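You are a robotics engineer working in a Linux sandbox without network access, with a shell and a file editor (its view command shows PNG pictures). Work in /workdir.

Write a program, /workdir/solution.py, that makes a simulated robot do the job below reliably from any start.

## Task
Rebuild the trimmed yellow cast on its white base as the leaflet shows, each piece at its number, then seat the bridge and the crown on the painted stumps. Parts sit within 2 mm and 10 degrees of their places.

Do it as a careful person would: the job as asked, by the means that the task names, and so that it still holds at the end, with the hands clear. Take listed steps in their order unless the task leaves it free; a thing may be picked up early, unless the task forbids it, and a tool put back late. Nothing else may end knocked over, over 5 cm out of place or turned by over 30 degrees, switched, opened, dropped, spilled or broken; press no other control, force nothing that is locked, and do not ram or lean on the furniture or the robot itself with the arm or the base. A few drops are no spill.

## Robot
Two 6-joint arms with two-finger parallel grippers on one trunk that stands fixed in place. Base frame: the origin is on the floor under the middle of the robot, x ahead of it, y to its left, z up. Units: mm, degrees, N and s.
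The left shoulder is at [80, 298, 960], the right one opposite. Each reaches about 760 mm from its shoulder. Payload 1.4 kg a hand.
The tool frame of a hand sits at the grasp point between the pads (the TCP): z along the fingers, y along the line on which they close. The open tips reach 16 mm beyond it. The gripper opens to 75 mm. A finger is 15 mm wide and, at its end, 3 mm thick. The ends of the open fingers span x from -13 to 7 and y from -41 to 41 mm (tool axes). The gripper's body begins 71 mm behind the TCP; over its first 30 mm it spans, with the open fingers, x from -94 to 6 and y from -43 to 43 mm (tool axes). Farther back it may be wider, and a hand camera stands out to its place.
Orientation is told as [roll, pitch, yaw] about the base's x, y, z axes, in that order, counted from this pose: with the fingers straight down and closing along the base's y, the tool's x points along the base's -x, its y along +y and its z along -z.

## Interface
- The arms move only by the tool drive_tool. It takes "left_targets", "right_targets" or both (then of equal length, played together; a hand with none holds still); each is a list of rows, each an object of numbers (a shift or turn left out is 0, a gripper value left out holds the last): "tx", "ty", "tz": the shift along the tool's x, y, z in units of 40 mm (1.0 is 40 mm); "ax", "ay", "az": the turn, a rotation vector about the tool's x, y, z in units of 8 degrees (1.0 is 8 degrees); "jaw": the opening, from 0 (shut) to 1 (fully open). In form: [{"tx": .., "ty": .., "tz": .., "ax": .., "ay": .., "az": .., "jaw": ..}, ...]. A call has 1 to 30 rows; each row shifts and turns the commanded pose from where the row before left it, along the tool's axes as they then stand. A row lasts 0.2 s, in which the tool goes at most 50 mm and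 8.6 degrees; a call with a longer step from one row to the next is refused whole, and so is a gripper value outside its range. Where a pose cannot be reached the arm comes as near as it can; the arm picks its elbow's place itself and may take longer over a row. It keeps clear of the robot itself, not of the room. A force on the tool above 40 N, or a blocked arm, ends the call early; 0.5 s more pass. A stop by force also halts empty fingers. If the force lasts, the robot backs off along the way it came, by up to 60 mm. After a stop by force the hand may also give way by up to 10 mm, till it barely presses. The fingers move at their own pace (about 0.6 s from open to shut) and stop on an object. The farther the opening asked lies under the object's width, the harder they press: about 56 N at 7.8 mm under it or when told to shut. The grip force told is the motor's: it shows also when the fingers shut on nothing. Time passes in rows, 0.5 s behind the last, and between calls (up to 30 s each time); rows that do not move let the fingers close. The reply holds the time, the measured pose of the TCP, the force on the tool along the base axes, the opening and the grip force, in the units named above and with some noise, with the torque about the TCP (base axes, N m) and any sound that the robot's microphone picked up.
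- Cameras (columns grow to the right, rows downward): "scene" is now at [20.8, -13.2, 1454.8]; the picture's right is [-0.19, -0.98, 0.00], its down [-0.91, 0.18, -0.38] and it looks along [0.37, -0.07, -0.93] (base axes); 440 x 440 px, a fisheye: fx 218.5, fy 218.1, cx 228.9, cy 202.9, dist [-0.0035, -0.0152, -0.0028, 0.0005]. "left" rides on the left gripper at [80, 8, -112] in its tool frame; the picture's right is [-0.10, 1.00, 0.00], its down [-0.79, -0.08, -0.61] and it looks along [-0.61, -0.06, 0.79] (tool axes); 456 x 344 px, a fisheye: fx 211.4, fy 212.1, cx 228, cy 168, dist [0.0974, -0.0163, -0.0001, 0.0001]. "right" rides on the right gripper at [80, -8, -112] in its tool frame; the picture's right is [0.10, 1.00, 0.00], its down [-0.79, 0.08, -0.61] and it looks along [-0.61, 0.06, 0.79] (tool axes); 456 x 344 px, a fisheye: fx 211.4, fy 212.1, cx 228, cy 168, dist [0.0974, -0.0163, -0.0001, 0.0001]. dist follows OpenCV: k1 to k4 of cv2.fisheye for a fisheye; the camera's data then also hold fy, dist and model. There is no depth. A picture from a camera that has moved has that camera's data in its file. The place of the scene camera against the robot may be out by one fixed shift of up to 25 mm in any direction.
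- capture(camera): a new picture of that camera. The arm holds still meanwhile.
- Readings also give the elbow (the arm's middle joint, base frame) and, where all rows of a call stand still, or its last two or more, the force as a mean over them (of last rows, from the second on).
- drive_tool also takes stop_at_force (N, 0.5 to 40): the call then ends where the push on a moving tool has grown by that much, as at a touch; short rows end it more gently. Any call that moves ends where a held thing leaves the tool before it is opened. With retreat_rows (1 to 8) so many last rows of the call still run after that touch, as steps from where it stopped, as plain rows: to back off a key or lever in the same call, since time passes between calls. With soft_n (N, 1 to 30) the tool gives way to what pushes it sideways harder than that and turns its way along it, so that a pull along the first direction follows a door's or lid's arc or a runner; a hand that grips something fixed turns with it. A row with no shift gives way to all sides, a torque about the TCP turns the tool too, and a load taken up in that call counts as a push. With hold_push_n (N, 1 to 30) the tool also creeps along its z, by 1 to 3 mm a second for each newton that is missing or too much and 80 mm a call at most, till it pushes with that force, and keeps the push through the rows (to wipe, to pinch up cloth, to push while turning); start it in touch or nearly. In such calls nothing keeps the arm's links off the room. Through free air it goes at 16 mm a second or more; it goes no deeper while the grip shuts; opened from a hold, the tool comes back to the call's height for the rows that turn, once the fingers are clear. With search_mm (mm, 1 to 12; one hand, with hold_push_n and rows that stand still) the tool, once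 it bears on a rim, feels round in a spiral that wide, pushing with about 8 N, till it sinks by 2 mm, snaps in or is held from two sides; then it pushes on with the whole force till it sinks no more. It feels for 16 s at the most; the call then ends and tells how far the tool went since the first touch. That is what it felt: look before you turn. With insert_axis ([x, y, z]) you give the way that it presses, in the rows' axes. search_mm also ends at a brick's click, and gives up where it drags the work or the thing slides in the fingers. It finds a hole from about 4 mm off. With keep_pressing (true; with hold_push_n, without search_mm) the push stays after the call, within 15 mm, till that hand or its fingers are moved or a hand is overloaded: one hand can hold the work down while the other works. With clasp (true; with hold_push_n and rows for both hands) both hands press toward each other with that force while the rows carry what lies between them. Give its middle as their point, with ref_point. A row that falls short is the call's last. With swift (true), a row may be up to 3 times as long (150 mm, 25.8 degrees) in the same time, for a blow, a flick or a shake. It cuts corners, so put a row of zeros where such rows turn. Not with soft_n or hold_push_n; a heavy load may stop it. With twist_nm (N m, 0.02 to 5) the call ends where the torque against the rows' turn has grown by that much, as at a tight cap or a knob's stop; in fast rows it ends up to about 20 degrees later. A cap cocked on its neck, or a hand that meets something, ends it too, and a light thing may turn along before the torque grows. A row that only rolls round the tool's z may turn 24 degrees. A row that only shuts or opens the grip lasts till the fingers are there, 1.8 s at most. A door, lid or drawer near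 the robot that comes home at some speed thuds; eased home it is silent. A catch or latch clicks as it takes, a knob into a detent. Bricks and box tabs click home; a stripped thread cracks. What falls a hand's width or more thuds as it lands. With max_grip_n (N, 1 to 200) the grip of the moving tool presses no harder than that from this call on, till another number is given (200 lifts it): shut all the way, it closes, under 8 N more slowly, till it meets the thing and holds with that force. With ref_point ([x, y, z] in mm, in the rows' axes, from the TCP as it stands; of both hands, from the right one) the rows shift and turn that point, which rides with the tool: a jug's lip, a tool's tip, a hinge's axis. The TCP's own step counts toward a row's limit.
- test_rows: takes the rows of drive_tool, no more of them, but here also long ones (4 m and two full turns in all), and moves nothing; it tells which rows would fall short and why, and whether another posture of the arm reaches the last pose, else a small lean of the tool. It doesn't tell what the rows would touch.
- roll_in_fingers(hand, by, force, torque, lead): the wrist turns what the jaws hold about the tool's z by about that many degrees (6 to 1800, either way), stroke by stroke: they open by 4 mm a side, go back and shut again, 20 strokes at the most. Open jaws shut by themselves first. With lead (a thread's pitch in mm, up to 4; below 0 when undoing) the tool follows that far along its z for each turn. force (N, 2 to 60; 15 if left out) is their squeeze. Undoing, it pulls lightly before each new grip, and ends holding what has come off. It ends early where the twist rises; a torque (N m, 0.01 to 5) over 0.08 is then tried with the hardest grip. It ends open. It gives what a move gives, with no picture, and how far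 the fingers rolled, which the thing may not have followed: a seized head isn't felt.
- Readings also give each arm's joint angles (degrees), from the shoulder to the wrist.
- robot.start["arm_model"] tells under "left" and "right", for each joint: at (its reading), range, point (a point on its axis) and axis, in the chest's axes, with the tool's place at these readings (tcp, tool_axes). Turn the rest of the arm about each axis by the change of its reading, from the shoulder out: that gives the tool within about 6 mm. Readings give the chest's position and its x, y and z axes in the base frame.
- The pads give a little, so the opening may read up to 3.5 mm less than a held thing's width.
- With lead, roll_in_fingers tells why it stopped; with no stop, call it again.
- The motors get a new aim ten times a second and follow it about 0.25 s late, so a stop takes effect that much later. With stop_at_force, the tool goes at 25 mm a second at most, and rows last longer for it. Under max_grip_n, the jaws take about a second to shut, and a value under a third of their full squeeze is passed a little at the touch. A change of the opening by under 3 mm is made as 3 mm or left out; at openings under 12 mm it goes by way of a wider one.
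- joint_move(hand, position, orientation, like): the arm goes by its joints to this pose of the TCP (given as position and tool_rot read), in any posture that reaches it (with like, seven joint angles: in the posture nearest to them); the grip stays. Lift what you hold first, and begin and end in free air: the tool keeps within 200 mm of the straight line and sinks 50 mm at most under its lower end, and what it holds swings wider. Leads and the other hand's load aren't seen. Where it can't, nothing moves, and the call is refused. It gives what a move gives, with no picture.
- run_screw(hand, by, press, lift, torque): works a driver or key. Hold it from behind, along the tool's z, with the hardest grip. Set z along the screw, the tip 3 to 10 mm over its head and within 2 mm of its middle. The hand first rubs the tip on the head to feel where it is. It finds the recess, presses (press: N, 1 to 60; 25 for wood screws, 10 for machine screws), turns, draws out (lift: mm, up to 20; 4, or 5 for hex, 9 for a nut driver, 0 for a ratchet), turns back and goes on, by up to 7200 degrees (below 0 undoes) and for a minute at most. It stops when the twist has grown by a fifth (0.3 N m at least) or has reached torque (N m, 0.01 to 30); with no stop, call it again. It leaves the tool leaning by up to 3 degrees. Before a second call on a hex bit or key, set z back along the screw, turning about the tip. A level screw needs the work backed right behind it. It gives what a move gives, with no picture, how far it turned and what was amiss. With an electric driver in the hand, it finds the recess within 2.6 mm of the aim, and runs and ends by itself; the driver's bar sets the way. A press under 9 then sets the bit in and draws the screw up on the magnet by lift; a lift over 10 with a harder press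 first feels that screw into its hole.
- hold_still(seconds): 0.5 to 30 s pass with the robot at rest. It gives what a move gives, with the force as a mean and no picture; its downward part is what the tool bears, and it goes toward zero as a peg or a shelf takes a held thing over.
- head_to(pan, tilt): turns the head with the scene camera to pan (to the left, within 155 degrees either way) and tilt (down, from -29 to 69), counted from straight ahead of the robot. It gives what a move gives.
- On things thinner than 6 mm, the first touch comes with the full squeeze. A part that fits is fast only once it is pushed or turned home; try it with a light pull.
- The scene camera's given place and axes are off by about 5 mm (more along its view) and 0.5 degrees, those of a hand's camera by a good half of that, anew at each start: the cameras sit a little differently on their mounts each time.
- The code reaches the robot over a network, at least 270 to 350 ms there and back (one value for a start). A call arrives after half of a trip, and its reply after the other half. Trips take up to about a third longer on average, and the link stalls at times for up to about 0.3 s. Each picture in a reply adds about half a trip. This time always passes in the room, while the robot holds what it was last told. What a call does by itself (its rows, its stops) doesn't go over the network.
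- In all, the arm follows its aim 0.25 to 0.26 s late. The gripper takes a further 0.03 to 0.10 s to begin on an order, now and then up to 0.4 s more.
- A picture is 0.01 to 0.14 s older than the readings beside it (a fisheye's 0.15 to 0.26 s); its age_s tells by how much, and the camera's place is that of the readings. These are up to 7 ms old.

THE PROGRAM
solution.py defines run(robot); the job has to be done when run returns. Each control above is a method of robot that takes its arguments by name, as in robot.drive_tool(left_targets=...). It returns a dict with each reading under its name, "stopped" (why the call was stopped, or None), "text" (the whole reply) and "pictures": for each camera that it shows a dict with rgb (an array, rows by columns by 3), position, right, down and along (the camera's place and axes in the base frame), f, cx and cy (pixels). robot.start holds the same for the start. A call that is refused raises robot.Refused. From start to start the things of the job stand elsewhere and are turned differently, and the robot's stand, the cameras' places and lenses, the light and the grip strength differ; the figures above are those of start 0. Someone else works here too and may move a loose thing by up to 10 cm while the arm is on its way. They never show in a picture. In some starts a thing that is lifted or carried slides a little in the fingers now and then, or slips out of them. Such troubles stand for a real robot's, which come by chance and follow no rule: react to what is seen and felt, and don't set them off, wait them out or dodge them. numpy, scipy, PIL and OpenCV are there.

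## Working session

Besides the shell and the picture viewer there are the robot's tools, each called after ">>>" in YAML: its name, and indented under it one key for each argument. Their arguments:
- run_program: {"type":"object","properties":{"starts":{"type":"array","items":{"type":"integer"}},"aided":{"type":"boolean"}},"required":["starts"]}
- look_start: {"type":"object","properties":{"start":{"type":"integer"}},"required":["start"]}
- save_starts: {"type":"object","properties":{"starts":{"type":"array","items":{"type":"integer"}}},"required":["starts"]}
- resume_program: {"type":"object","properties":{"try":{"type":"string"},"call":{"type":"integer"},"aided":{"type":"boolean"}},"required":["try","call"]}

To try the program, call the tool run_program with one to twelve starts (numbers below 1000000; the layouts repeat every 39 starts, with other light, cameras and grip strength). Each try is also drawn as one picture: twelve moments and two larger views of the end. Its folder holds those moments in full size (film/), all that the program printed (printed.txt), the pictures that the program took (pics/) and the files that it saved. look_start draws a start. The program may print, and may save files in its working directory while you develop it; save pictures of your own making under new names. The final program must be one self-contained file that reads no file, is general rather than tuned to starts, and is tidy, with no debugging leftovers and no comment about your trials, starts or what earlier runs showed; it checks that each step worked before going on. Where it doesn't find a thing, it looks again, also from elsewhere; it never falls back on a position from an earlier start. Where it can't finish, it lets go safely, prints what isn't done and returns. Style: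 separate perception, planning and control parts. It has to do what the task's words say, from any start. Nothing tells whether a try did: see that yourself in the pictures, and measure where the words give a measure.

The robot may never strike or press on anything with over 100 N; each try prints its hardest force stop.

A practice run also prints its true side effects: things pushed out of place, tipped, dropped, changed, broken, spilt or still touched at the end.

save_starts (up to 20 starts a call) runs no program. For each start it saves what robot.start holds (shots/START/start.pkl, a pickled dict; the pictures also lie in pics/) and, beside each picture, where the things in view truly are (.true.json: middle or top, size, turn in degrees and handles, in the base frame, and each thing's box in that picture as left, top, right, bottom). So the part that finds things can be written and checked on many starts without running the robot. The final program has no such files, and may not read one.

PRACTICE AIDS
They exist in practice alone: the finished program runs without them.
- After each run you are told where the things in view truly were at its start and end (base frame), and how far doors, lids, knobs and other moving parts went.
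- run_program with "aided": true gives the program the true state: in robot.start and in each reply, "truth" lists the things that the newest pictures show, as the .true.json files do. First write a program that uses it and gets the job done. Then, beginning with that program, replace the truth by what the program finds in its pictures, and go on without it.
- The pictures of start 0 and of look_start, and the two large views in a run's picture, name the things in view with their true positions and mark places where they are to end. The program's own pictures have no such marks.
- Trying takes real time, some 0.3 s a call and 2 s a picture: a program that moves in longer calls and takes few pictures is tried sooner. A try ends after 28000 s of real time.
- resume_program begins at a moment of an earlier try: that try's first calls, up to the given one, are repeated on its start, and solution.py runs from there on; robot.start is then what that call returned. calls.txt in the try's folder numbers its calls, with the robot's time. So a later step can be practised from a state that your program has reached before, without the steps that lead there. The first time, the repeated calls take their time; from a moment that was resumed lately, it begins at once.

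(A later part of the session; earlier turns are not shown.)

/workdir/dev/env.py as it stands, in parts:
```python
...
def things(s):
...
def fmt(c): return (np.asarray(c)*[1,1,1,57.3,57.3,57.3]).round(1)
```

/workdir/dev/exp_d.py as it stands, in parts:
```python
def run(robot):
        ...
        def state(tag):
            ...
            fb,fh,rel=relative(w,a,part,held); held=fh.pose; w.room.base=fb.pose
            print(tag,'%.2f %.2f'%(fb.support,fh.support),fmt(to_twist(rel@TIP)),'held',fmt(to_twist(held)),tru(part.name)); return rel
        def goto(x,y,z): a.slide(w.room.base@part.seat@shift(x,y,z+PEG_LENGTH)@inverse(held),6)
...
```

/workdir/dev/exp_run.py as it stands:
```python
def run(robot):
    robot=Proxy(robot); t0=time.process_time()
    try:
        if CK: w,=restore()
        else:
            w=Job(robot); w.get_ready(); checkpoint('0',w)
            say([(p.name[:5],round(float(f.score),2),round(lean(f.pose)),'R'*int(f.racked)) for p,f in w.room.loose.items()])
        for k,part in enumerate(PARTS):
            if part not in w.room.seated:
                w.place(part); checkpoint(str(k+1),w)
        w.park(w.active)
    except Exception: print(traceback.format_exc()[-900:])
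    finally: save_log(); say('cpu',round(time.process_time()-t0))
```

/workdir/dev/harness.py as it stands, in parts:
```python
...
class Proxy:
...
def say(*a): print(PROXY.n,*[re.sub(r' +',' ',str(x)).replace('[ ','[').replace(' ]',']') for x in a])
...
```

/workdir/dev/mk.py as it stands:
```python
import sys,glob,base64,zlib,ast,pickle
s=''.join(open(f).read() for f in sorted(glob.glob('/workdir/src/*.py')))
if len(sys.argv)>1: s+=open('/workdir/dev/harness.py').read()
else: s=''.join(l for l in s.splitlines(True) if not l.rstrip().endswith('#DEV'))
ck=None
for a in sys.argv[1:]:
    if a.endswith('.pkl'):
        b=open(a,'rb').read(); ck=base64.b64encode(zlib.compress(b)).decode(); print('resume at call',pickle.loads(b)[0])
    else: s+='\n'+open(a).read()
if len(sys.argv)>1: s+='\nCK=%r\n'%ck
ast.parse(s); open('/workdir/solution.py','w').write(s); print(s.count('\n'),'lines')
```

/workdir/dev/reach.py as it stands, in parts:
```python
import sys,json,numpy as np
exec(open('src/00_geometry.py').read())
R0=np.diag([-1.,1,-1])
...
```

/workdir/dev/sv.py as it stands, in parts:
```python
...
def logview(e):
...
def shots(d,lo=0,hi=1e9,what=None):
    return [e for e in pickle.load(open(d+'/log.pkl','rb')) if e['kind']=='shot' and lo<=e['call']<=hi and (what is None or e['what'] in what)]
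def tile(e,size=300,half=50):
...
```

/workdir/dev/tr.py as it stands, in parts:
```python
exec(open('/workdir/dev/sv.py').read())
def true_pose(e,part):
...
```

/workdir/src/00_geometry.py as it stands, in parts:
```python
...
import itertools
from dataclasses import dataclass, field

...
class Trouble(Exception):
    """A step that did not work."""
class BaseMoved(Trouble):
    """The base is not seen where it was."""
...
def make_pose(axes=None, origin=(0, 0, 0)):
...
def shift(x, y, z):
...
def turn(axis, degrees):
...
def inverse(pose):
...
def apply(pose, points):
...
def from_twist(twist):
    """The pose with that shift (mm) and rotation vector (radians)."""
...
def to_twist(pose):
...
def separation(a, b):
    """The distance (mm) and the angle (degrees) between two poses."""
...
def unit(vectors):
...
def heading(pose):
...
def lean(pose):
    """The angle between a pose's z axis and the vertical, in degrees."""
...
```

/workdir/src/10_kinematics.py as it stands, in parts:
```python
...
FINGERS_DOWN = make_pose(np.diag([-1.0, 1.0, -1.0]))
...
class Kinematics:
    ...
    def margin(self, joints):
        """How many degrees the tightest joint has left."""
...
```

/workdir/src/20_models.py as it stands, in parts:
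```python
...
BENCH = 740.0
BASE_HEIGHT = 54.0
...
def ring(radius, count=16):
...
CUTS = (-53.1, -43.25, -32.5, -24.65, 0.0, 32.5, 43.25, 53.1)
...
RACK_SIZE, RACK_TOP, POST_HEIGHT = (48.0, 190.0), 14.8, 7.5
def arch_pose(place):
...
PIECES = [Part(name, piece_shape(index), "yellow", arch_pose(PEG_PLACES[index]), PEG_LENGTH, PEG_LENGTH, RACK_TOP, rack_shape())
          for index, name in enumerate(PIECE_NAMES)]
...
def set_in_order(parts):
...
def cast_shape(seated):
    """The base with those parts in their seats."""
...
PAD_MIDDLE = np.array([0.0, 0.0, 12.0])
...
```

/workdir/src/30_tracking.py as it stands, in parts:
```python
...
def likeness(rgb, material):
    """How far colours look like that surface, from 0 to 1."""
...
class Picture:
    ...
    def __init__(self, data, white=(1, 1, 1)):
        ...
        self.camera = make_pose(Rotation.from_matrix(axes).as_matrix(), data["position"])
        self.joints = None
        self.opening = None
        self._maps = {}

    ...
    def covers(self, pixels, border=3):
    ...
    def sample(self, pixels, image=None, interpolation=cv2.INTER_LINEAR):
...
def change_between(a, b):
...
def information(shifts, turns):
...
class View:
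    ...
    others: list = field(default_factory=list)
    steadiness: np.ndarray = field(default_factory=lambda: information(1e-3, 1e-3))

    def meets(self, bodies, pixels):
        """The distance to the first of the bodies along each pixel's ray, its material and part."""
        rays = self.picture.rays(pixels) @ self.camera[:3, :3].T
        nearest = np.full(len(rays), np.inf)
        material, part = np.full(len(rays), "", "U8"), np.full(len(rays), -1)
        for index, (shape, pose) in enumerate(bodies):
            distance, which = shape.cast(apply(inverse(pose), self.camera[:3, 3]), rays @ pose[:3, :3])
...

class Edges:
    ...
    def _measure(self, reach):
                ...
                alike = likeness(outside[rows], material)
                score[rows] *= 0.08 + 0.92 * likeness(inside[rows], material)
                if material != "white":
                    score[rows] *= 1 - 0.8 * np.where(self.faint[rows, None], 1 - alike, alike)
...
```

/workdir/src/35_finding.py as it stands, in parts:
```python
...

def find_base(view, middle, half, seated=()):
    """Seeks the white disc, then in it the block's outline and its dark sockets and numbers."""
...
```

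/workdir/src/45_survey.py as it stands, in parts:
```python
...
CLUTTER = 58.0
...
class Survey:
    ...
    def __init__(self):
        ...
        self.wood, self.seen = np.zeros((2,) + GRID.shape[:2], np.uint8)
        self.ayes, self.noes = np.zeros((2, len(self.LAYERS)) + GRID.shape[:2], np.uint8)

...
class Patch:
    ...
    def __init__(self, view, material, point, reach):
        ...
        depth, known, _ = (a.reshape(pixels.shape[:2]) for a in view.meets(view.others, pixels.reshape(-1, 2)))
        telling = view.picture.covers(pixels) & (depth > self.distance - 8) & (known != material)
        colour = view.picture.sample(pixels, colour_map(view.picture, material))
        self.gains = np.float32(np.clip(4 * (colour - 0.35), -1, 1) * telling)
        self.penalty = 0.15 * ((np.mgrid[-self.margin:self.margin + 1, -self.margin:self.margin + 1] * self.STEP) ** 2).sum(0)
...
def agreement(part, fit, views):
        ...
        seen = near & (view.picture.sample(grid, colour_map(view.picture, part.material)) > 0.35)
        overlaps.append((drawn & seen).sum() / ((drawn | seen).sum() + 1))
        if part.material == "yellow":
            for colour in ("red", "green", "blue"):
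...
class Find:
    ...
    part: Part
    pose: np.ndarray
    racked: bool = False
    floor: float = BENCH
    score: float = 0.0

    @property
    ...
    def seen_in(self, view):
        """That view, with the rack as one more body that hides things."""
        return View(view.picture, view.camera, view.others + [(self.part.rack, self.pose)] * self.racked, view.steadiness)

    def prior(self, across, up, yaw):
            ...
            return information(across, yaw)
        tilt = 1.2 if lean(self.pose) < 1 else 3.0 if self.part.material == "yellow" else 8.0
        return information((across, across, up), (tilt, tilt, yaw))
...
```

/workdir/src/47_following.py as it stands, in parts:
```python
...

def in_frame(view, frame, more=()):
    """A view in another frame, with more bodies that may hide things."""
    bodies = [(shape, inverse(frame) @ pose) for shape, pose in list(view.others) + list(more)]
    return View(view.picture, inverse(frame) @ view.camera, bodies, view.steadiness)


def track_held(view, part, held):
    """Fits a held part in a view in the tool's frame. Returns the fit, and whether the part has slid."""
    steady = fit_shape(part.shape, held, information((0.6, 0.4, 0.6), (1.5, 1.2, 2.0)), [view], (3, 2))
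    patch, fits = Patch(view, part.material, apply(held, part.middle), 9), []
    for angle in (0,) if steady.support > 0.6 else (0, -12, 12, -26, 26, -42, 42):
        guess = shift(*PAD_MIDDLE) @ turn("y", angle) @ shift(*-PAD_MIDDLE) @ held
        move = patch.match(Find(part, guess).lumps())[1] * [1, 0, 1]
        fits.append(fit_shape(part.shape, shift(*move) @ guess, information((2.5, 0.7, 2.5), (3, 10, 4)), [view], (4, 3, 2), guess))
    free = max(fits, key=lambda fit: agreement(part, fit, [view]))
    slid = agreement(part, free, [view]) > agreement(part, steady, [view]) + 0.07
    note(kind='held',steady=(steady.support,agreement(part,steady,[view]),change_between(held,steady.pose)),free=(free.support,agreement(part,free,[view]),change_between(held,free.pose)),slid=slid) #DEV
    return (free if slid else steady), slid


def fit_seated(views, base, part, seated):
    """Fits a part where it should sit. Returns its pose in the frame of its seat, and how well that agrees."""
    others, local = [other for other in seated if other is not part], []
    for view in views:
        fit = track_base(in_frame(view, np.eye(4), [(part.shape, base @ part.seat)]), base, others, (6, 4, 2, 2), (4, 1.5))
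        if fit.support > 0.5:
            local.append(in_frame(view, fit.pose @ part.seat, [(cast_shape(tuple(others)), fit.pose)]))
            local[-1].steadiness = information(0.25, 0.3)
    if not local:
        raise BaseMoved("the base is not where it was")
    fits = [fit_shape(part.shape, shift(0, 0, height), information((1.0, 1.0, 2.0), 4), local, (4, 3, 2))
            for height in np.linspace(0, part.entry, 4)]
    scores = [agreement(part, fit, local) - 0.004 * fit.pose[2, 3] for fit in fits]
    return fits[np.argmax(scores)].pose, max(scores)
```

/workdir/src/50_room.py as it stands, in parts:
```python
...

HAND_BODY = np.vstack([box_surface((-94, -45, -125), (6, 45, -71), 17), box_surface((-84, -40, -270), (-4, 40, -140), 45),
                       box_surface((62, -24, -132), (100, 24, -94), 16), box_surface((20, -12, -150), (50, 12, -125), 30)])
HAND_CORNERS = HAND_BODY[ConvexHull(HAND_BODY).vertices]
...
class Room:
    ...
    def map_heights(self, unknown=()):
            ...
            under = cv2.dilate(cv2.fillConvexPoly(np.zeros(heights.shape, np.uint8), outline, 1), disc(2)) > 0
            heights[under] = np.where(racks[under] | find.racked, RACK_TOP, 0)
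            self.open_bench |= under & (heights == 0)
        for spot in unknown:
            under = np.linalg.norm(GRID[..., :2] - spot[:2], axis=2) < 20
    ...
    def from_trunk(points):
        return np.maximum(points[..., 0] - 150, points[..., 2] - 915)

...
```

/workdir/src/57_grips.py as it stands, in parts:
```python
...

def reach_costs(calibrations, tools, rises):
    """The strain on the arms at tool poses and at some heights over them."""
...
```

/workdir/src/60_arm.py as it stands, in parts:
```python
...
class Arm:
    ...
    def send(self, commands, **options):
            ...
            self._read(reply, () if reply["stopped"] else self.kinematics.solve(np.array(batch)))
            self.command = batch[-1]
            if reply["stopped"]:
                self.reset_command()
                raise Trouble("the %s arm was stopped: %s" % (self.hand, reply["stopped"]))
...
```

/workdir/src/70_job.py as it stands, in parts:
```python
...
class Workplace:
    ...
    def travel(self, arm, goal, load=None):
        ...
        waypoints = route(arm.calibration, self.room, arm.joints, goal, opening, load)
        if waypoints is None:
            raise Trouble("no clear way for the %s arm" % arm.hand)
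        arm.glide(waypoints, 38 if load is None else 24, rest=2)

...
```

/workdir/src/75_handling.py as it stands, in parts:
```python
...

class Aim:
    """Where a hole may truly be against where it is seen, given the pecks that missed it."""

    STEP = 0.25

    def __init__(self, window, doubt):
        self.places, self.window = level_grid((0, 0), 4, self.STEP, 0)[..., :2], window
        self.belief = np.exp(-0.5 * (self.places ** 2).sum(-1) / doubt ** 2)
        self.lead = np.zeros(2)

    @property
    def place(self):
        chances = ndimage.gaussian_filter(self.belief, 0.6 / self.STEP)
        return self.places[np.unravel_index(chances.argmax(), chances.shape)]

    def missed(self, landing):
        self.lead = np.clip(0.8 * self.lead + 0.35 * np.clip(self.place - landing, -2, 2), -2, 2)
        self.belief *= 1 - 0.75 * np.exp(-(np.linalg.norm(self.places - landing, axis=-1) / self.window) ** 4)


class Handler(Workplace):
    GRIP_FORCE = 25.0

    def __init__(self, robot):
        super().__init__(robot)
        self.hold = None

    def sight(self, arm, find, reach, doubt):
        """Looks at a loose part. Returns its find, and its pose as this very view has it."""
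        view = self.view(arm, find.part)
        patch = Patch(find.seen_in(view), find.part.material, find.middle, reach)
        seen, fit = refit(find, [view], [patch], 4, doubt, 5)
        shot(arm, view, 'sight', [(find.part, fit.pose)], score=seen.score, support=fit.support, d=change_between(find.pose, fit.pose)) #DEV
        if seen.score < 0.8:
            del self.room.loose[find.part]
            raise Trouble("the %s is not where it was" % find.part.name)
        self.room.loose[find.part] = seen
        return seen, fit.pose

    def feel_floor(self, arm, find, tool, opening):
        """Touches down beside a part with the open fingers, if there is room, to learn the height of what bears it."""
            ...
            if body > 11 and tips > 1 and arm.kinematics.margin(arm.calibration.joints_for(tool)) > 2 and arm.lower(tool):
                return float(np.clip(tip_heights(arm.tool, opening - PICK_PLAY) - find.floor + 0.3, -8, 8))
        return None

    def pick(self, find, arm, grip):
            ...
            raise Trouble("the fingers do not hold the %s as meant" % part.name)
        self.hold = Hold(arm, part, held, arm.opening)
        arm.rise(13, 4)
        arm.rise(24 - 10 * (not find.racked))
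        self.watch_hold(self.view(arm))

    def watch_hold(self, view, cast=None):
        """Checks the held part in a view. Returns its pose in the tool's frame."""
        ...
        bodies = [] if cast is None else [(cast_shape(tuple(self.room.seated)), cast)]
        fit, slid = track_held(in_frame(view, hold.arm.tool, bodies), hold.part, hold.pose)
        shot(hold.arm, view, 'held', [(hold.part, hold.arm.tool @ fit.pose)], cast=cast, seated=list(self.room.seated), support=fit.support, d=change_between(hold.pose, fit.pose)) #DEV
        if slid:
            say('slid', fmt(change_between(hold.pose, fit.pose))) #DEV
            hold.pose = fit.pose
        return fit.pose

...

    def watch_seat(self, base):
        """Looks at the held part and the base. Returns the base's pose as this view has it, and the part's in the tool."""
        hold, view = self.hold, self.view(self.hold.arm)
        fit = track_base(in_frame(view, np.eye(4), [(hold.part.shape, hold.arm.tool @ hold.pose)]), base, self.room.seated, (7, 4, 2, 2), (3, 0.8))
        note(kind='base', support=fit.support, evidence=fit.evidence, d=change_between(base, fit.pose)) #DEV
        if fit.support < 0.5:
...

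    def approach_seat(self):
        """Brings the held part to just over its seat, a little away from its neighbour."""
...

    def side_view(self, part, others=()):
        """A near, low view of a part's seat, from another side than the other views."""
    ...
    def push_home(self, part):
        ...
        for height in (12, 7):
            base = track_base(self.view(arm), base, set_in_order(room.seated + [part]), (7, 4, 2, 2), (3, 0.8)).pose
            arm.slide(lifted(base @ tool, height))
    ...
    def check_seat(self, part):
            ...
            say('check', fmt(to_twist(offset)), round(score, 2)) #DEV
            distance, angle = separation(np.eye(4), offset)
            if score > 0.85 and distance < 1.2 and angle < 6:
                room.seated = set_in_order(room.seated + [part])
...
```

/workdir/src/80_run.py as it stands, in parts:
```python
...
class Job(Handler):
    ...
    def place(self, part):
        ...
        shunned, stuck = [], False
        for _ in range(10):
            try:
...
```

View /workdir/runs/023_start2/film.png

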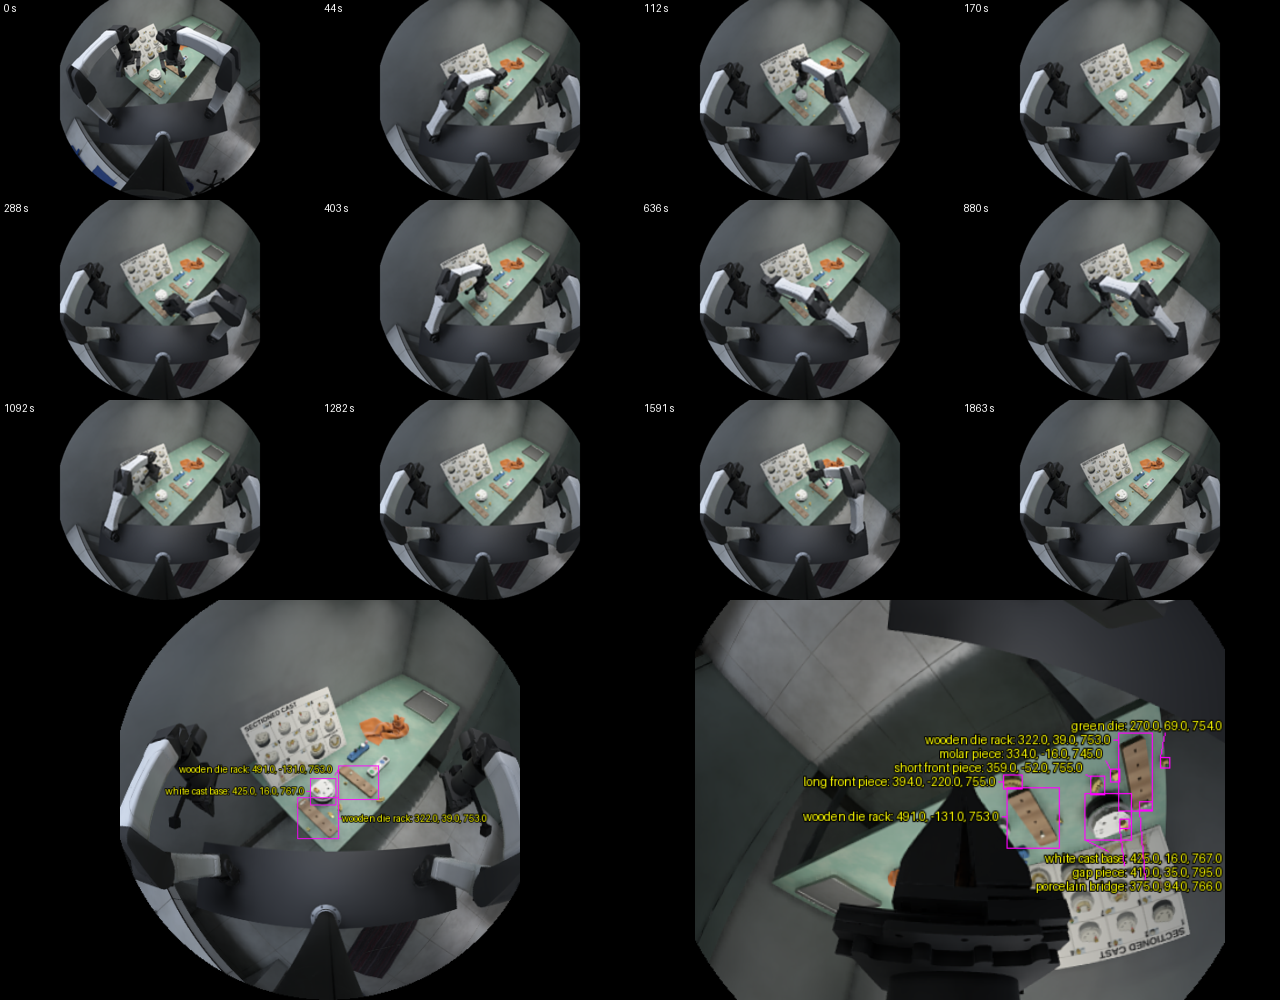

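```bash
cd /workdir && cat > dev/exp_t.py <<'E'
def run(robot):
    robot=Proxy(robot); w=Job(robot)
    for arm in w.arms:
        arm.reset_command(); arm.glide(arm.line_to(w.PARKED[arm.hand]))
    arm=w.arms[0]; arm.glide(arm.line_to(shift(330,100,950)@FINGERS_DOWN)); arm.reset_command()
    def test(T):
        tw=to_twist(inverse(arm.command)@T); st=np.r_[tw[:3]/40,np.degrees(tw[3:])/8].tolist()
        return robot.test_rows(left_targets=[dict(zip(("tx","ty","tz","ax","ay","az"),st))])
    shown=0; res=[]
    for y,yaw,pitch,z in [(-79,-133,0,757),(-79,-133,0,790),(-79,-90,0,757),(-79,42,0,757),(0,0,0,757),(0,0,20,757),(0,0,-25,757),(60,-60,0,757),(60,-120,0,757),(60,0,0,757),(150,0,0,757),(150,-90,0,757),(0,0,0,820),(0,0,0,860),(0,0,0,900),(0,-45,-25,757),(0,-90,-25,757),(0,-130,25,757)]:
        lo,hi=170.,360.; last=''
        for _ in range(6):
            x=(lo+hi)/2; T=shift(x,y,z)@upright_tool(yaw,pitch)
            r=test(T); bad='short' in r['text'] and 'no row' not in r['text'].lower()
            if shown<3: print(r['text'][:300]); shown+=1
            if bad: lo=x; last=r['text']
            else: hi=x
        T=shift(hi,y,z)@upright_tool(yaw,pitch); B=apply(T,HAND_BODY); res.append((T,last))
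        say(y,yaw,pitch,z,'x',round(hi),B[B[:,0].argmin()].round(),round(float(arm.kinematics.margin(arm.kinematics.solve(T)))),last[-90:].replace('\n',' '))
    pickle.dump(res,open('res.pkl','wb'))
E
python dev/mk.py dev/exp_t.py
```

```text
2430 lines
```

>>> run_program:
  starts: [2]
  aided: true

```text
start 2: the program ran to its end; ended at 51 s after 114 calls; force stops 0; side effects: none; picture: runs/024_start2/film.png
truly, at the start (base frame, mm): white cast base middle [425.0, 16.0, 767.0], turned -45.0 degrees; red die middle [483.0, 77.0, 754.0], turned -148.0 degrees; gap piece middle [260.0, -79.0, 751.0], turned 46.0 degrees; blue die middle [473.0, -78.0, 754.0], turned -23.0 degrees; short front piece middle [359.0, -52.0, 755.0], turned 0.0 degrees; long front piece middle [394.0, -220.0, 755.0], turned -76.0 degrees; green die middle [270.0, 69.0, 754.0], turned -50.0 degrees; molar piece middle [334.0, -16.0, 745.0], turned -46.0 degrees; porcelain bridge middle [375.0, 94.0, 766.0], turned -45.0 degrees; wooden die rack middle [322.0, 39.0, 753.0], turned -45.0 degrees; wooden die rack middle [491.0, -131.0, 753.0], turned -45.0 degrees; bur stand middle [568.0, -235.0, 751.0], turned -45.0 degrees; black sanding drum middle [634.0, -131.0, 767.0], turned -45.0 degrees; cast leaflet middle [649.0, 126.0, 873.0], turned -50.0 degrees; blue drying rack middle [653.0, -151.0, 749.0], turned -45.0 degrees
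truly, at the end (base frame, mm): white cast base middle [425.0, 16.0, 767.0], turned -45.0 degrees; red die middle [483.0, 77.0, 754.0], turned -148.0 degrees; gap piece middle [260.0, -79.0, 751.0], turned 46.0 degrees; blue die middle [473.0, -78.0, 754.0], turned -23.0 degrees; short front piece middle [359.0, -52.0, 755.0], turned 0.0 degrees; long front piece middle [394.0, -220.0, 755.0], turned -76.0 degrees; green die middle [270.0, 69.0, 754.0], turned -50.0 degrees; molar piece middle [334.0, -16.0, 745.0], turned -46.0 degrees; porcelain bridge middle [375.0, 94.0, 766.0], turned -45.0 degrees; wooden die rack middle [322.0, 39.0, 753.0], turned -45.0 degrees; cast leaflet middle [649.0, 126.0, 873.0], turned -50.0 degrees; wooden die rack middle [491.0, -131.0, 753.0], turned -45.0 degrees
left hand would fall short: row 1 (row 1: the arm would meet the robot's body; short by 15.0 mm and 7.0 degrees; no clear posture reaches the last pose from here; it does with the tool turned by [10.0, 11.0, 0.0] degrees about the base axes)
every row is in reach
every row is in reach
12 -79 -133 0 757 x 274 [177. -117. 882.] 38  from here; it does with the tool turned by [10.0, 11.0, 0.0] degrees about the base axes)
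18 -79 -133 0 790 x 274 [177. -117. 915.] 33  from here; it does with the tool turned by [10.0, 11.0, 0.0] degrees about the base axes)
24 -79 -90 0 757 x 226 [181. -173. 882.] 37 e from here; it does with the tool turned by [0.0, 15.0, 0.0] degrees about the base axes)
30 -79 42 0 757 x 212 [121. -128. 889.] 11  from here; it does with the tool turned by [-15.0, 1.0, 0.0] degrees about the base axes)
36 0 0 0 757 x 173 [73. -24. 889.] 53 
42 0 0 20 757 x 173 [111. -24. 880.] 42 
48 0 0 -25 757 x 310 [163. -24. 834.] 57 rom here; it does with the tool turned by [-10.0, 11.0, -4.0] degrees about the base axes)
54 60 -60 0 757 x 220 [150. 135. 889.] 51  from here; it does with the tool turned by [-7.0, 13.0, 0.0] degrees about the base axes)
60 60 -120 0 757 x 262 [176. 1. 882.] 51 e from here; it does with the tool turned by [8.0, 13.0, 0.0] degrees about the base axes)
66 60 0 0 757 x 173 [73. 36. 889.] 39 
72 150 0 0 757 x 173 [73. 126. 889.] 22 
78 150 -90 0 757 x 226 [181. 56. 882.] 31 e from here; it does with the tool turned by [0.0, 15.0, 0.0] degrees about the base axes)
84 0 0 0 820 x 173 [73. -24. 952.] 43 
90 0 0 0 860 x 173 [73. -24. 992.] 34 
96 0 0 0 900 x 173 [73. -24. 1032.] 25 
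102 0 -45 -25 757 x 268 [147. 87. 834.] 44 rom here; it does with the tool turned by [-10.0, 10.0, -6.0] degrees about the base axes)
108 0 -90 -25 757 x 226 [181. -32. 910.] 40  from here; it does with the tool turned by [0.0, 14.0, -6.0] degrees about the base axes)
114 0 -130 25 757 x 274 [121. -120. 966.] 35 body; short by 16.0 mm and 10.0 degrees; another posture of the arm reaches the last pose)
```

```bash
cd /workdir && python - <<'E'
def sub(f,*pairs):
    s=open('src/'+f).read()
    for a,b in zip(pairs[::2],pairs[1::2]):
        assert s.count(a)==1,(f,a,s.count(a)); s=s.replace(a,b)
    open('src/'+f,'w').write(s)
def cut(f,a,b,new):
    s=open('src/'+f).read(); i=s.index(a); j=s.index(b,i) if b else len(s)
    open('src/'+f,'w').write(s[:i]+new+s[j:])
open('dev/ed.py','w').write('''def sub(f,*pairs):
    s=open('/workdir/src/'+f).read()
    for a,b in zip(pairs[::2],pairs[1::2]):
        assert s.count(a)==1,(f,a,s.count(a)); s=s.replace(a,b)
    open('/workdir/src/'+f,'w').write(s)
def cut(f,a,b,new):
    s=open('/workdir/src/'+f).read(); i=s.index(a); j=s.index(b,i) if b else len(s)
    open('/workdir/src/'+f,'w').write(s[:i]+new+s[j:])
''')
sub('50_room.py','''HAND_BODY = np.vstack([box_surface((-94, -45, -125), (6, 45, -71), 17), box_surface((-84, -40, -270), (-4, 40, -140), 45),
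                       box_surface((62, -24, -132), (100, 24, -94), 16), box_surface((20, -12, -150), (50, 12, -125), 30)])''',
'''HAND_BODY = np.vstack([box_surface((-94, -45, -88), (6, 45, -71), 18), box_surface((-94, -60, -130), (6, 60, -101), 30),
                       box_surface((-84, -40, -270), (-4, 40, -160), 45),
                       box_surface((62, -24, -132), (100, 24, -94), 16), box_surface((20, -12, -150), (50, 12, -125), 30)])''',
'points[..., 0] - 150, points[..., 2] - 915','points[..., 0] - 165, points[..., 2] - 920',
'''            heights[under] = np.where(racks[under] | find.racked, RACK_TOP, 0)
            self.open_bench |= under & (heights == 0)
''','''            self.survey.cleared[under] = np.where(racks[under] | find.racked, RACK_TOP, 0)
        heights = np.minimum(heights, self.survey.cleared)
        self.open_bench |= self.survey.cleared == 0
''')
sub('45_survey.py','''        self.ayes, self.noes = np.zeros''','''        self.cleared = np.full(GRID.shape[:2], CLUTTER)
        self.ayes, self.noes = np.zeros''',
'''        telling = view.picture.covers(pixels) & (depth > self.distance - 8) & (known != material)
''','''        telling = view.picture.covers(pixels) & (depth > self.distance - 8) & (known != material)
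        telling &= view.gloom(view.picture.sample(pixels)) < 0.5
''',
'''        overlaps.append((drawn & seen).sum() / ((drawn | seen).sum() + 1))
''','''        drawn &= seen | (view.gloom(view.picture.sample(grid)) < 0.5)
        overlaps.append((drawn & seen).sum() / ((drawn | seen).sum() + 1))
''',
'''        return View(view.picture, view.camera, view.others + [(self.part.rack, self.pose)] * self.racked, view.steadiness)
''','''        return replace(view, others=view.others + [(self.part.rack, self.pose)] * self.racked)
''',
'tilt = 1.2 if lean(self.pose) < 1','tilt = 0.4 if lean(self.pose) < 1')
sub('00_geometry.py','from dataclasses import dataclass, field','from dataclasses import dataclass, field, replace')
sub('30_tracking.py','''    steadiness: np.ndarray = field(default_factory=lambda: information(1e-3, 1e-3))

''','''    steadiness: np.ndarray = field(default_factory=lambda: information(1e-3, 1e-3))
    shaded: bool = False

    def gloom(self, rgb):
        """How far colours are too dark to tell anything, if the thing sought is in the hand's shade."""
        return np.clip((48 - rgb.max(-1)) / 16, 0, 1) * self.shaded

''','''                score[rows] *= 0.08 + 0.92 * likeness(inside[rows], material)
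''','''                dark = self.view.gloom(inside[rows]) * (outside[rows].sum(2) > inside[rows].sum(2))
                score[rows] *= 0.08 + 0.92 * np.maximum(likeness(inside[rows], material), 0.7 * dark)
''')
sub('35_finding.py','''def find_base(view, middle''','''def follow_base(view, guess, seated, play):
    """Fits the base near a guess that may be off by some play, from several starts if the first is in doubt."""
    fits = []
    for x, y in np.vstack([(0, 0), ring(play, 6)]):
        fits.append(track_base(view, shift(x, y, 0) @ guess, seated, (6, 4, 2, 2), (3, 0.8)))
        if fits[-1].support > 0.88 or not play:
            break
    return max(fits, key=lambda fit: fit.support)


def find_base(view, middle''')
cut('47_following.py','def in_frame',None,'''def in_frame(view, frame, more=()):
    """A view in another frame, with more bodies that may hide things."""
    bodies = [(shape, inverse(frame) @ pose) for shape, pose in list(view.others) + list(more)]
    return replace(view, camera=inverse(frame) @ view.camera, others=bodies)


def track_held(view, part, held, down):
    """Fits a held part in a view in the tool's frame. Returns the fit, its score, and whether the part has slid.

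    One view hardly tells how far off a part is, so it is taken to slide mostly downward.
    """
    steady = fit_shape(part.shape, held, information((0.4, 0.4, 0.4), (1.0, 0.6, 2.0)), [view], (3, 2))
    scores, fits = [agreement(part, steady, [view])], [steady]
    down = unit(down * [1, 0, 1])
    prior = information(1.0, (2, 8, 3))
    prior[:3, :3] = np.linalg.inv(np.diag([1.0, 0.3, 1.0]) + 9 * np.outer(down, down))
    for drop, angle in itertools.product((0, 3, 7), (0,) if steady.support > 0.6 else (0, -14, 14, -32, 32)):
        guess = shift(*PAD_MIDDLE + drop * down) @ turn("y", angle) @ shift(*-PAD_MIDDLE) @ held
        fits.append(fit_shape(part.shape, guess, prior, [view], (5, 3, 2)))
        scores.append(agreement(part, fits[-1], [view]) - 0.08 - 0.002 * abs(angle))
    best = int(np.argmax(scores))
    note(kind='held',steady=(steady.support,scores[0],change_between(held,steady.pose)),free=(max(scores[1:]),change_between(held,fits[1+np.argmax(scores[1:])].pose)),slid=best>0) #DEV
    return fits[best], scores[best], best > 0


def fit_seated(views, base, part, seated):
    """Fits a part where it should sit. Returns its pose in the frame of its seat, and how well that agrees."""
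    others, local = [other for other in seated if other is not part], []
    for view in views:
        fit = follow_base(in_frame(view, np.eye(4), [(part.shape, base @ part.seat)]), base, others, 3.5)
        if fit.support > 0.5:
            local.append(in_frame(view, fit.pose @ part.seat, [(cast_shape(tuple(others)), fit.pose)]))
            local[-1].steadiness = information(0.25, 0.3)
    if not local:
        raise BaseMoved("the base is not where it was")
    fits = [fit_shape(part.shape, shift(0, 0, height), information((0.2, 0.2, 2.0), 3), local, (4, 3, 2))
            for height in np.linspace(0, part.entry, 4)]
    scores = [agreement(part, fit, local) - 0.004 * fit.pose[2, 3] for fit in fits]
    return fits[np.argmax(scores)].pose, max(scores)
''')
cut('75_handling.py','class Aim:','class Handler','''class Aim:
    """How far a held part's foot may truly be from where it is seen, given where it came to bear.

    Places are in the seat's frame, with z the height over being home. The sight of the foot errs
    mostly along the line of sight; a landing beside the hole tells by how much.
    """

    def __init__(self, part, sight, doubt):
        self.entry, self.window = part.entry, 1.0 if part.foot else 0.75
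        random = np.random.default_rng(0)
        errors = random.normal(size=(6000, 1)) * doubt * sight + random.normal(size=(6000, 3)) * (0.5, 0.5, 0.4)
        self.errors = errors * np.where(random.random((6000, 1)) < 0.2, 2.0, 1.0)
        self.belief = np.ones(len(errors)) / len(errors)
        self.lead = np.zeros(2)

    @property
    def place(self):
        """Where the foot had best be seen as it meets the hole."""
        marks = np.arange(-6, 6.1, 0.2)
        chances = ndimage.gaussian_filter(np.histogram2d(*-self.errors[:, :2].T, marks, weights=self.belief)[0], 3)
        cell = np.unravel_index(chances.argmax(), chances.shape)
        return np.r_[marks[list(cell)] + 0.1, self.entry - self.belief @ self.errors[:, 2]]

    def weigh(self, seen):
        """The belief after the foot was seen to bear somewhere."""
        true = seen + self.errors
        over = np.exp(-(np.linalg.norm(true[:, :2], axis=1) / (self.window + 0.15)) ** 4)
        height = true[:, 2] - self.entry
        on_top = np.exp(-0.5 * (height / 0.5) ** 2) / 1.25
        sunk = ((height < 0) & (true[:, 2] > -0.8)) / (self.entry + 0.8)
        belief = self.belief * (over * (0.75 * sunk + 0.25 * on_top) + (1 - over) * (0.8 * on_top + 0.02 * sunk)
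                                + 0.02 * (height > 0) + 1e-4)
        return belief / belief.sum()

    def height(self, seen):
        """How high over its home the part likely is."""
        return seen[2] + self.weigh(seen) @ self.errors[:, 2]

    def missed(self, seen, aimed):
        self.lead = np.clip(0.8 * self.lead + 0.3 * np.clip(aimed[:2] - seen[:2], -2, 2), -2, 2)
        self.belief = self.weigh(seen)


''')
sub('75_handling.py','''    pose: np.ndarray
    opening: float

''','''    pose: np.ndarray
    opening: float
    doubt: float

''','''        view = self.view(arm, find.part)
''','''        view = replace(self.view(arm, find.part), shaded=True)
''','if seen.score < 0.8:','if seen.score < 0.6:',
'''                return float(np.clip(tip_heights(arm.tool, opening - PICK_PLAY) - find.floor + 0.3, -8, 8))
''','''                off = tip_heights(arm.tool, opening - PICK_PLAY) - find.floor + 0.3
                if off > 8:
                    raise Trouble("the fingers do not get down beside the %s" % find.part.name)
                return off
''','self.hold = Hold(arm, part, held, arm.opening)','self.hold = Hold(arm, part, held, arm.opening, 3.0 if off is None else 1.5)',
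'''        fit, slid = track_held(in_frame(view, hold.arm.tool, bodies), hold.part, hold.pose)
''','''        local = in_frame(replace(view, shaded=True), hold.arm.tool, bodies)
        fit, score, slid = track_held(local, hold.part, hold.pose, -hold.arm.tool[2, :3])
''','''            hold.pose = fit.pose
''','''            hold.pose, hold.doubt = fit.pose, 3.0
''','support=fit.support, d=change_between(hold.pose, fit.pose)','score=score, support=fit.support, held=hold.pose, d=change_between(hold.pose, fit.pose)',
'def watch_seat(self, base):','def watch_seat(self, base, play=2.5):',
'''        fit = track_base(in_frame(view, np.eye(4), [(hold.part.shape, hold.arm.tool @ hold.pose)]), base, self.room.seated, (7, 4, 2, 2), (3, 0.8))
''','''        fit = follow_base(in_frame(view, np.eye(4), [(hold.part.shape, hold.arm.tool @ hold.pose)]), base, self.room.seated, play)
''','''track_base(self.view(arm), base, set_in_order(room.seated + [part]), (7, 4, 2, 2), (3, 0.8)).pose''','''follow_base(self.view(arm), base, set_in_order(room.seated + [part]), 3).pose''',
'''            distance, angle = separation(np.eye(4), offset)
            if score > 0.85 and distance < 1.2 and angle < 6:''','''            angle = separation(np.eye(4), offset)[1]
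            if score > 0.85 and offset[2, 3] < 1.2 and np.linalg.norm(offset[:2, 3]) < 1.6 and angle < 7:''')
cut('75_handling.py','    def approach_seat(self):','    def side_view','''    def approach_seat(self, beside):
        """Brings the held part to just over a place beside its seat. Returns what watch_seat does."""
        hold, arm, part = self.hold, self.hold.arm, self.hold.part
        hover = Planner.SEAT_HOVER + part.foot - part.seat[2, 3]
        over = self.room.base @ part.seat @ shift(*beside, hover)
        self.travel(arm, arm.calibration.joints_for(hold.tool_for(over)), hold.load)
        arm.reset_command()
        base, held = self.watch_seat(self.room.base, 4.0)
        if separation(base, self.room.base)[0] > 6:
            self.room.base = shift(*base[:2, 3], BENCH + BASE_HEIGHT) @ turn("z", heading(base))
        for height in (part.entry + 13, part.entry + 4):
            for _ in range(3):
                before, goal = hold.pose, part.seat @ shift(*beside, height)
                arm.slide(base @ goal @ inverse(held), 6)
                base, held = self.watch_seat(base)
                miss = arm.miss(base @ goal @ inverse(held), hold.foot)
                if np.linalg.norm(miss[:2]) < 3 and np.linalg.norm(miss[3:]) < 2.5 and hold.pose is before:
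                    break
        return base, held

    def insert(self):
        """Touches the held part down beside its seat, pecks it in and presses it home."""
        hold, arm, part = self.hold, self.hold.arm, self.hold.part
        beside = landing_beside(part, self.room.seated)
        base, held = self.approach_seat(beside)

        def seen():
            return apply(inverse(base @ part.seat) @ arm.tool @ held, (0, 0, -part.foot)) + [0, 0, part.foot]

        sight = unit((inverse(base @ part.seat) @ arm.tool)[:3, :3] @ (hold.foot - arm.calibration.mount[:3, 3]))
        aim, aimed, bearing, pose = Aim(part, sight, hold.doubt), np.r_[beside, part.entry], False, hold.pose
        line = '' #DEV
        for _ in range(20):
            arm.peck(arm.miss(base @ part.seat @ shift(*aimed + [*aim.lead, 0]) @ inverse(held), hold.foot), hold.foot, bearing)
            base, held = self.watch_seat(base)
            if hold.pose is not pose:
                aim, pose = Aim(part, sight, hold.doubt), hold.pose
            bearing = True
            line += ' %s' % seen().round(1) #DEV
            if aim.height(seen()) < part.entry - 1.0:
                for force in (6, 11, 16):
                    before = seen()[2]
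                    arm.press(force, hold.foot)
                    base, held = self.watch_seat(base)
                    line += ' P%s' % seen().round(1) #DEV
                    if force > 6 and (aim.height(seen()) < 0.8 or before - seen()[2] < 0.4):
                        break
                if aim.height(seen()) < 0.5 * part.entry and np.linalg.norm(seen()[:2] - aim.place[:2]) < 2.5:
                    say('in', line, 'aim', aim.place.round(1), 'h %.1f' % aim.height(seen()), fmt(to_twist(inverse(base @ part.seat) @ arm.tool @ held))[3:]) #DEV
                    return self.let_go(RELEASE_PLAY - 1)
                aim.missed(seen(), seen())
                arm.relax()
                arm.rise(aim.place[2] + 3 - seen()[2], 4)
                base, held = self.watch_seat(base)
                bearing = False
            else:
                aim.missed(seen(), aimed)
            aimed = aim.place
        say('out', line) #DEV
        raise Trouble("the %s does not go in" % part.name)

''')
sub('57_grips.py','''def reach_costs(''','''def landing_beside(part, seated):
    """A place in the frame of a part's seat where it lands flat, clear of the hole and of its neighbours."""
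    if part not in PIECES:
        return np.array([0.0, -2.8])
    index, across = PIECES.index(part), np.zeros(3)
    for other, cut, way in ((index - 1, index, 1), (index + 1, index + 1, -1)):
        if 0 <= other < len(PIECES) and PIECES[other] in seated:
            across += way * (inverse(part.seat) @ arch_pose(CUTS[cut]))[:3, 0]
    return (3.0 * across + [0, -3.0, 0])[:2]


def reach_costs(''')
sub('70_job.py','''        if waypoints is None:
            raise''','''        if waypoints is None:
            note(kind='noway',state=pickle.dumps((arm.calibration,self.room,arm.joints,goal,opening,load))) if len([e for e in LOG if e['kind']=='noway'])<2 else 0 #DEV
            raise''')
sub('60_arm.py','''            self.command = batch[-1]
''','''            self.command = batch[-1]
            if 'short' in reply['text']: say('SHORT', reply['text'][reply['text'].index('short')-60:][:160]) #DEV
''')
E
cat > dev/t.py <<'E'
exec(open('/workdir/dev/sv.py').read())
def note(**k): global last; last=k
for d in ('runs/023_start5','runs/023_start2'):
    L=pickle.load(open(d+'/log.pkl','rb')); print(np.sort([e['support'] for e in L if e['kind']=='base']).round(2))
    for e in shots(d,0,600,what=['held'])[::2]:
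        v=logview(e); p,T=e['parts'][0]; fitp=inverse(e['tool'])@T
        held=make_pose(from_twist(-e['d'])[:3,:3]@fitp[:3,:3],fitp[:3,3]-e['d'][:3])
        bodies=[] if e['cast'] is None else [(cast_shape(tuple(e['seated'])),e['cast'])]
        t=time.time(); fit,score,slid=track_held(in_frame(replace(v,shaded=True),e['tool'],bodies),p,held,-e['tool'][2,:3])
        print(e['call'],p.name[:5],'%.2f %.2f'%last['steady'][:2],fmt(last['steady'][2]),'%.2f'%last['free'][0],fmt(last['free'][1]),'SLID'*slid,'%.2fs'%(time.time()-t))
E
python dev/t.py | sed 's/  */ /g'
```

```text
[0.86 0.88 0.89 0.9 0.9 0.9 0.91 0.91 0.91 0.91 0.92 0.92 0.92 0.92 0.92 0.93 0.93 0.93 0.93 0.93 0.94 0.94 0.94 0.94 0.94 0.94 0.94 0.94 0.95 0.95 0.95 0.96 0.96 0.96 0.96 0.97 0.97 0.97 0.97
 0.97 0.97 0.97 0.98 0.98 0.98 0.98 0.98 0.98 0.98 0.99 0.99 0.99 0.99]
190 red d 0.87 1.37 [-0.2 -0.9 -0.1 -0.8 -0. 1.3] 1.31 [ 0. -0.9 -0.5 -0.7 -0.2 2.1] 0.08s
195 red d 0.91 1.29 [-0.3 -0.9 0. -0.8 -0.3 1.7] 1.22 [-0.8 -0.9 0.8 -0.9 -0.1 1.8] 0.07s
199 red d 0.88 1.36 [ 0.1 -0.6 -0.2 -1.4 0.4 1. ] 1.28 [ 0.3 -0.4 -0.3 -2.2 0.9 0.5] 0.07s
203 red d 0.93 1.44 [-0.2 -0.9 -0.2 -0.3 -0.1 2.1] 1.38 [-0.2 -0.9 -0.1 -0.7 -0.3 2.5] 0.08s
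244 red d 0.84 1.31 [-0.1 -0. 0.1 -0.6 0. 0.2] 1.23 [-1. -0.1 2.6 -1.2 3.8 0.5] 0.08s
248 red d 0.82 1.28 [ 0. -0.1 -0. 0.2 0.3 0.1] 1.21 [-0.3 -0.1 1.6 -0.9 3.5 -0.1] 0.07s
252 red d 0.81 1.24 [ 0.1 0. -0. -0.4 0.4 -0.4] 1.18 [-0.2 -0.3 1.3 0.3 3.6 0.5] 0.08s
256 red d 0.86 1.24 [ 0.1 -0.3 -0.1 0.6 0.8 0.7] 1.19 [-0.9 -0.5 2.4 0.8 3.7 0.1] 0.09s
305 red d 0.93 1.44 [ 0. -0.3 -0.5 0.1 -0.2 1.4] 1.36 [ 0.5 -0.3 -1.4 0.4 -0.7 1.7] 0.08s
310 red d 0.91 1.43 [ 0.1 -0.3 -0.4 0.1 0.2 1.4] 1.36 [ 0.8 -0.2 -2. 0.2 -0.9 1.5] 0.09s
314 red d 0.82 1.40 [-0. -0.3 -0.5 -0.1 -0.2 0.6] 1.34 [ 0.5 -0.2 -1.6 -0.4 -1.3 0.5] 0.08s
318 red d 0.93 1.45 [ 0.2 -0.3 -0.5 -0.2 0.5 1. ] 1.38 [ 1.1 -0.2 -2.1 0.5 0.7 1.7] 0.09s
360 gap p 0.85 1.39 [ 0.1 -0.5 0.1 -0. -0.2 -0.1] 1.32 [ 0.4 -0.5 -0.3 -0. -0.8 -0.2] 0.08s
365 gap p 0.79 1.13 [ 0.1 -0.5 -0. 0.1 0.2 1.3] 1.07 [ 0.1 -0.4 0.5 -0.1 3.8 0.8] 0.08s
369 gap p 0.77 1.06 [ 0. -0.1 0.1 0. 0.1 0.9] 1.00 [-0.7 -0.4 1.3 -1.5 0.9 0.5] 0.07s
373 gap p 0.83 1.13 [ 0.2 -0. 0.2 0.1 0.1 0.5] 1.05 [-0.4 -0.2 1.4 -0.4 2.4 -0.1] 0.07s
377 gap p 0.81 1.26 [ 0.2 -0.2 0.2 -0.1 -0.1 0.3] 1.20 [-0.2 -0.3 0.8 -0.2 0.3 0.3] 0.08s
479 blue 0.88 1.34 [ 0. 0.2 0. -0.4 0.8 -0.3] 1.24 [-0.4 0.2 0.8 -0.5 2.6 -0.7] 0.08s
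510 blue 0.90 1.35 [-0.1 -0.7 0.1 -0.6 -0.6 2.5] 1.29 [-0.5 -0.9 0.5 -0.4 -1. 3.3] 0.09s
514 blue 0.81 1.12 [-0.1 -0.9 -0.1 -0.5 0.3 2. ] 1.02 [-0.3 -0.9 0.3 -0.9 2.2 1.1] 0.08s
518 blue 0.86 1.32 [ 0.1 -0.9 -0.1 -0. 0.1 -2.1] 1.24 [ 0.3 -0.8 -0.4 0.2 0.1 -2.5] 0.07s
522 blue 0.81 1.19 [ 0.1 -0.8 -0.1 0.8 1.2 0.9] 1.11 [-0.4 -0.9 0.7 0.6 2.8 0.8] 0.09s
526 blue 0.83 1.35 [-0.1 -0.7 -0. 0.1 -0.1 1.9] 1.29 [-0. -0.8 0.3 0.5 1. 3.1] 0.08s
530 blue 0.84 1.35 [ 0.1 -0.6 0.1 -0.5 0. 2.4] 1.29 [ 0.1 -0.8 0.5 -1.9 1. 1. ] 0.09s
554 short 0.88 1.37 [-0. -0.1 -0.2 -0.1 -1.1 -1.9] 1.28 [-0.2 0.1 -0.3 -1. -2.8 -2.4] 0.10s
586 short 0.82 1.34 [-0.3 -0.3 -0.4 -1.8 -0.2 2.6] 1.27 [-0.2 -0.4 -1.2 -1.1 -3. 3.3] 0.11s
590 short 0.88 1.34 [-0.2 -0.3 -0.5 -1.8 0. 2.7] 1.27 [-0. -0.5 -1.5 0.1 -4.1 4.6] 0.12s
594 short 0.86 1.36 [-0.2 -0.3 -0.4 -1.7 0. 3.6] 1.28 [-0. -0.2 -0.8 -2.5 -1.1 3.2] 0.12s
598 short 0.87 1.37 [-0.4 -0.4 -0.4 -0.9 -0.4 4.2] 1.30 [-0.1 -0.6 -1.5 -0. -2.8 5.3] 0.12s
[0.82 0.85 0.86 0.87 0.87 0.88 0.89 0.89 0.89 0.9 0.97 0.97 0.97 0.97 0.98 0.98 0.98 0.98]
133 red d 0.71 1.09 [-1. -0.2 -0.9 0.2 1. -1.3] 1.02 [-0.4 -0.1 -1.9 0.4 1.1 -0.9] 0.08s
138 red d 0.70 1.19 [-1.1 -0.5 -0.8 0.6 0.7 1.2] 1.10 [-0.8 -0.6 -1.2 1.3 1.2 2.6] 0.08s
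142 red d 0.67 1.26 [-1.2 -0.6 -0.9 0.3 0.3 -0. ] 1.16 [-0.8 -1.1 -1.6 3.5 0.1 2.7] 0.07s
146 red d 0.68 1.18 [-1. -0.4 -0.8 -0.2 1.3 0.9] 1.12 [-0.9 -0.5 -0.3 0.6 4.2 2.3] 0.07s
150 red d 0.83 1.37 [-0.2 -0. 0. 0.7 -0.3 -0.3] 1.31 [-0.3 -0.1 -0. 1.1 -1. -0.1] 0.08s
208 gap p 0.78 1.23 [ 0.5 -0. 0.2 -0.3 -1.2 2.5] 1.14 [-0.4 -0.2 2.9 -2.3 5.5 1.6] 0.08s
212 gap p 0.84 1.24 [ 0.5 -0. 0.3 -0.3 -1.3 1.5] 0.93 [-1. -0.3 3.8 -2.4 5.8 1.1] 0.08s
216 gap p 0.62 0.74 [ 0.5 0.1 0.3 0.7 0.2 -3.9] 0.68 [-0.2 -0.4 2.1 1.6 3.6 -3.9] 0.08s
220 gap p 0.73 0.76 [ 0.2 -0.1 0.3 0.4 -0.2 -2.8] 0.68 [-0.3 -0.1 0.9 0. -0.8 -3.6] 0.07s
224 gap p 0.66 0.71 [ 0.6 0.1 0.5 -0.1 -0. 1. ] 0.64 [-0.2 -0.1 2.1 -0.4 1.6 1.6] 0.07s
```

```bash
cd /workdir && python - <<'E'
exec(open('dev/ed.py').read())
sub('30_tracking.py','return np.clip((48 - rgb.max(-1)) / 16, 0, 1) * self.shaded','return np.clip(4 - 12 * rgb.max(-1) / self.picture.bright, 0, 1) * self.shaded',
'''        self.joints = None
        self.opening''','''        self.bright = max(np.percentile(self.rgb[::4, ::4].max(-1), 90), 140)
        self.joints = None
        self.opening''')
sub('75_handling.py','''        self.watch_hold(self.view(arm))

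    def watch_hold''','''        self.hold.pose = self.watch_hold(self.view(arm))

    def watch_hold''')
sub('80_run.py','for _ in range(10):','for _ in range(6):')
E
python dev/t.py | sed 's/  */ /g' | tail -6; python dev/mk.py dev/exp_run.py
```

```text
150 red d 0.84 1.42 [-0.2 -0. 0. 0.6 -0.3 -0.4] 1.35 [-0.3 -0.1 -0. 1.1 -1. -0.1] 0.08s
208 gap p 0.81 1.32 [ 0.5 -0. 0.2 -0.4 -1.1 2.7] 1.22 [-0.4 -0.2 2.8 -2.2 5.5 1.6] 0.08s
212 gap p 0.85 1.28 [ 0.5 -0. 0.3 -0.3 -1.3 1.5] 0.96 [-1.2 -0.4 4.2 -2.4 6. 1.1] 0.07s
216 gap p 0.67 0.80 [ 0.5 0.1 0.3 0.6 0.2 -3.9] 0.74 [ 0.1 -0.1 1.4 0.3 2.7 -4.6] 0.07s
220 gap p 0.79 0.83 [ 0.2 -0. 0.2 0.4 -0.2 -2.8] 0.74 [-0.4 -0.1 0.9 -0. -0.8 -3.5] 0.07s
224 gap p 0.69 0.79 [ 0.6 0.1 0.5 -0.1 -0. 1.3] 0.71 [ 0.1 -0.1 1.7 -0.3 1.7 1.7] 0.07s
2493 lines
```

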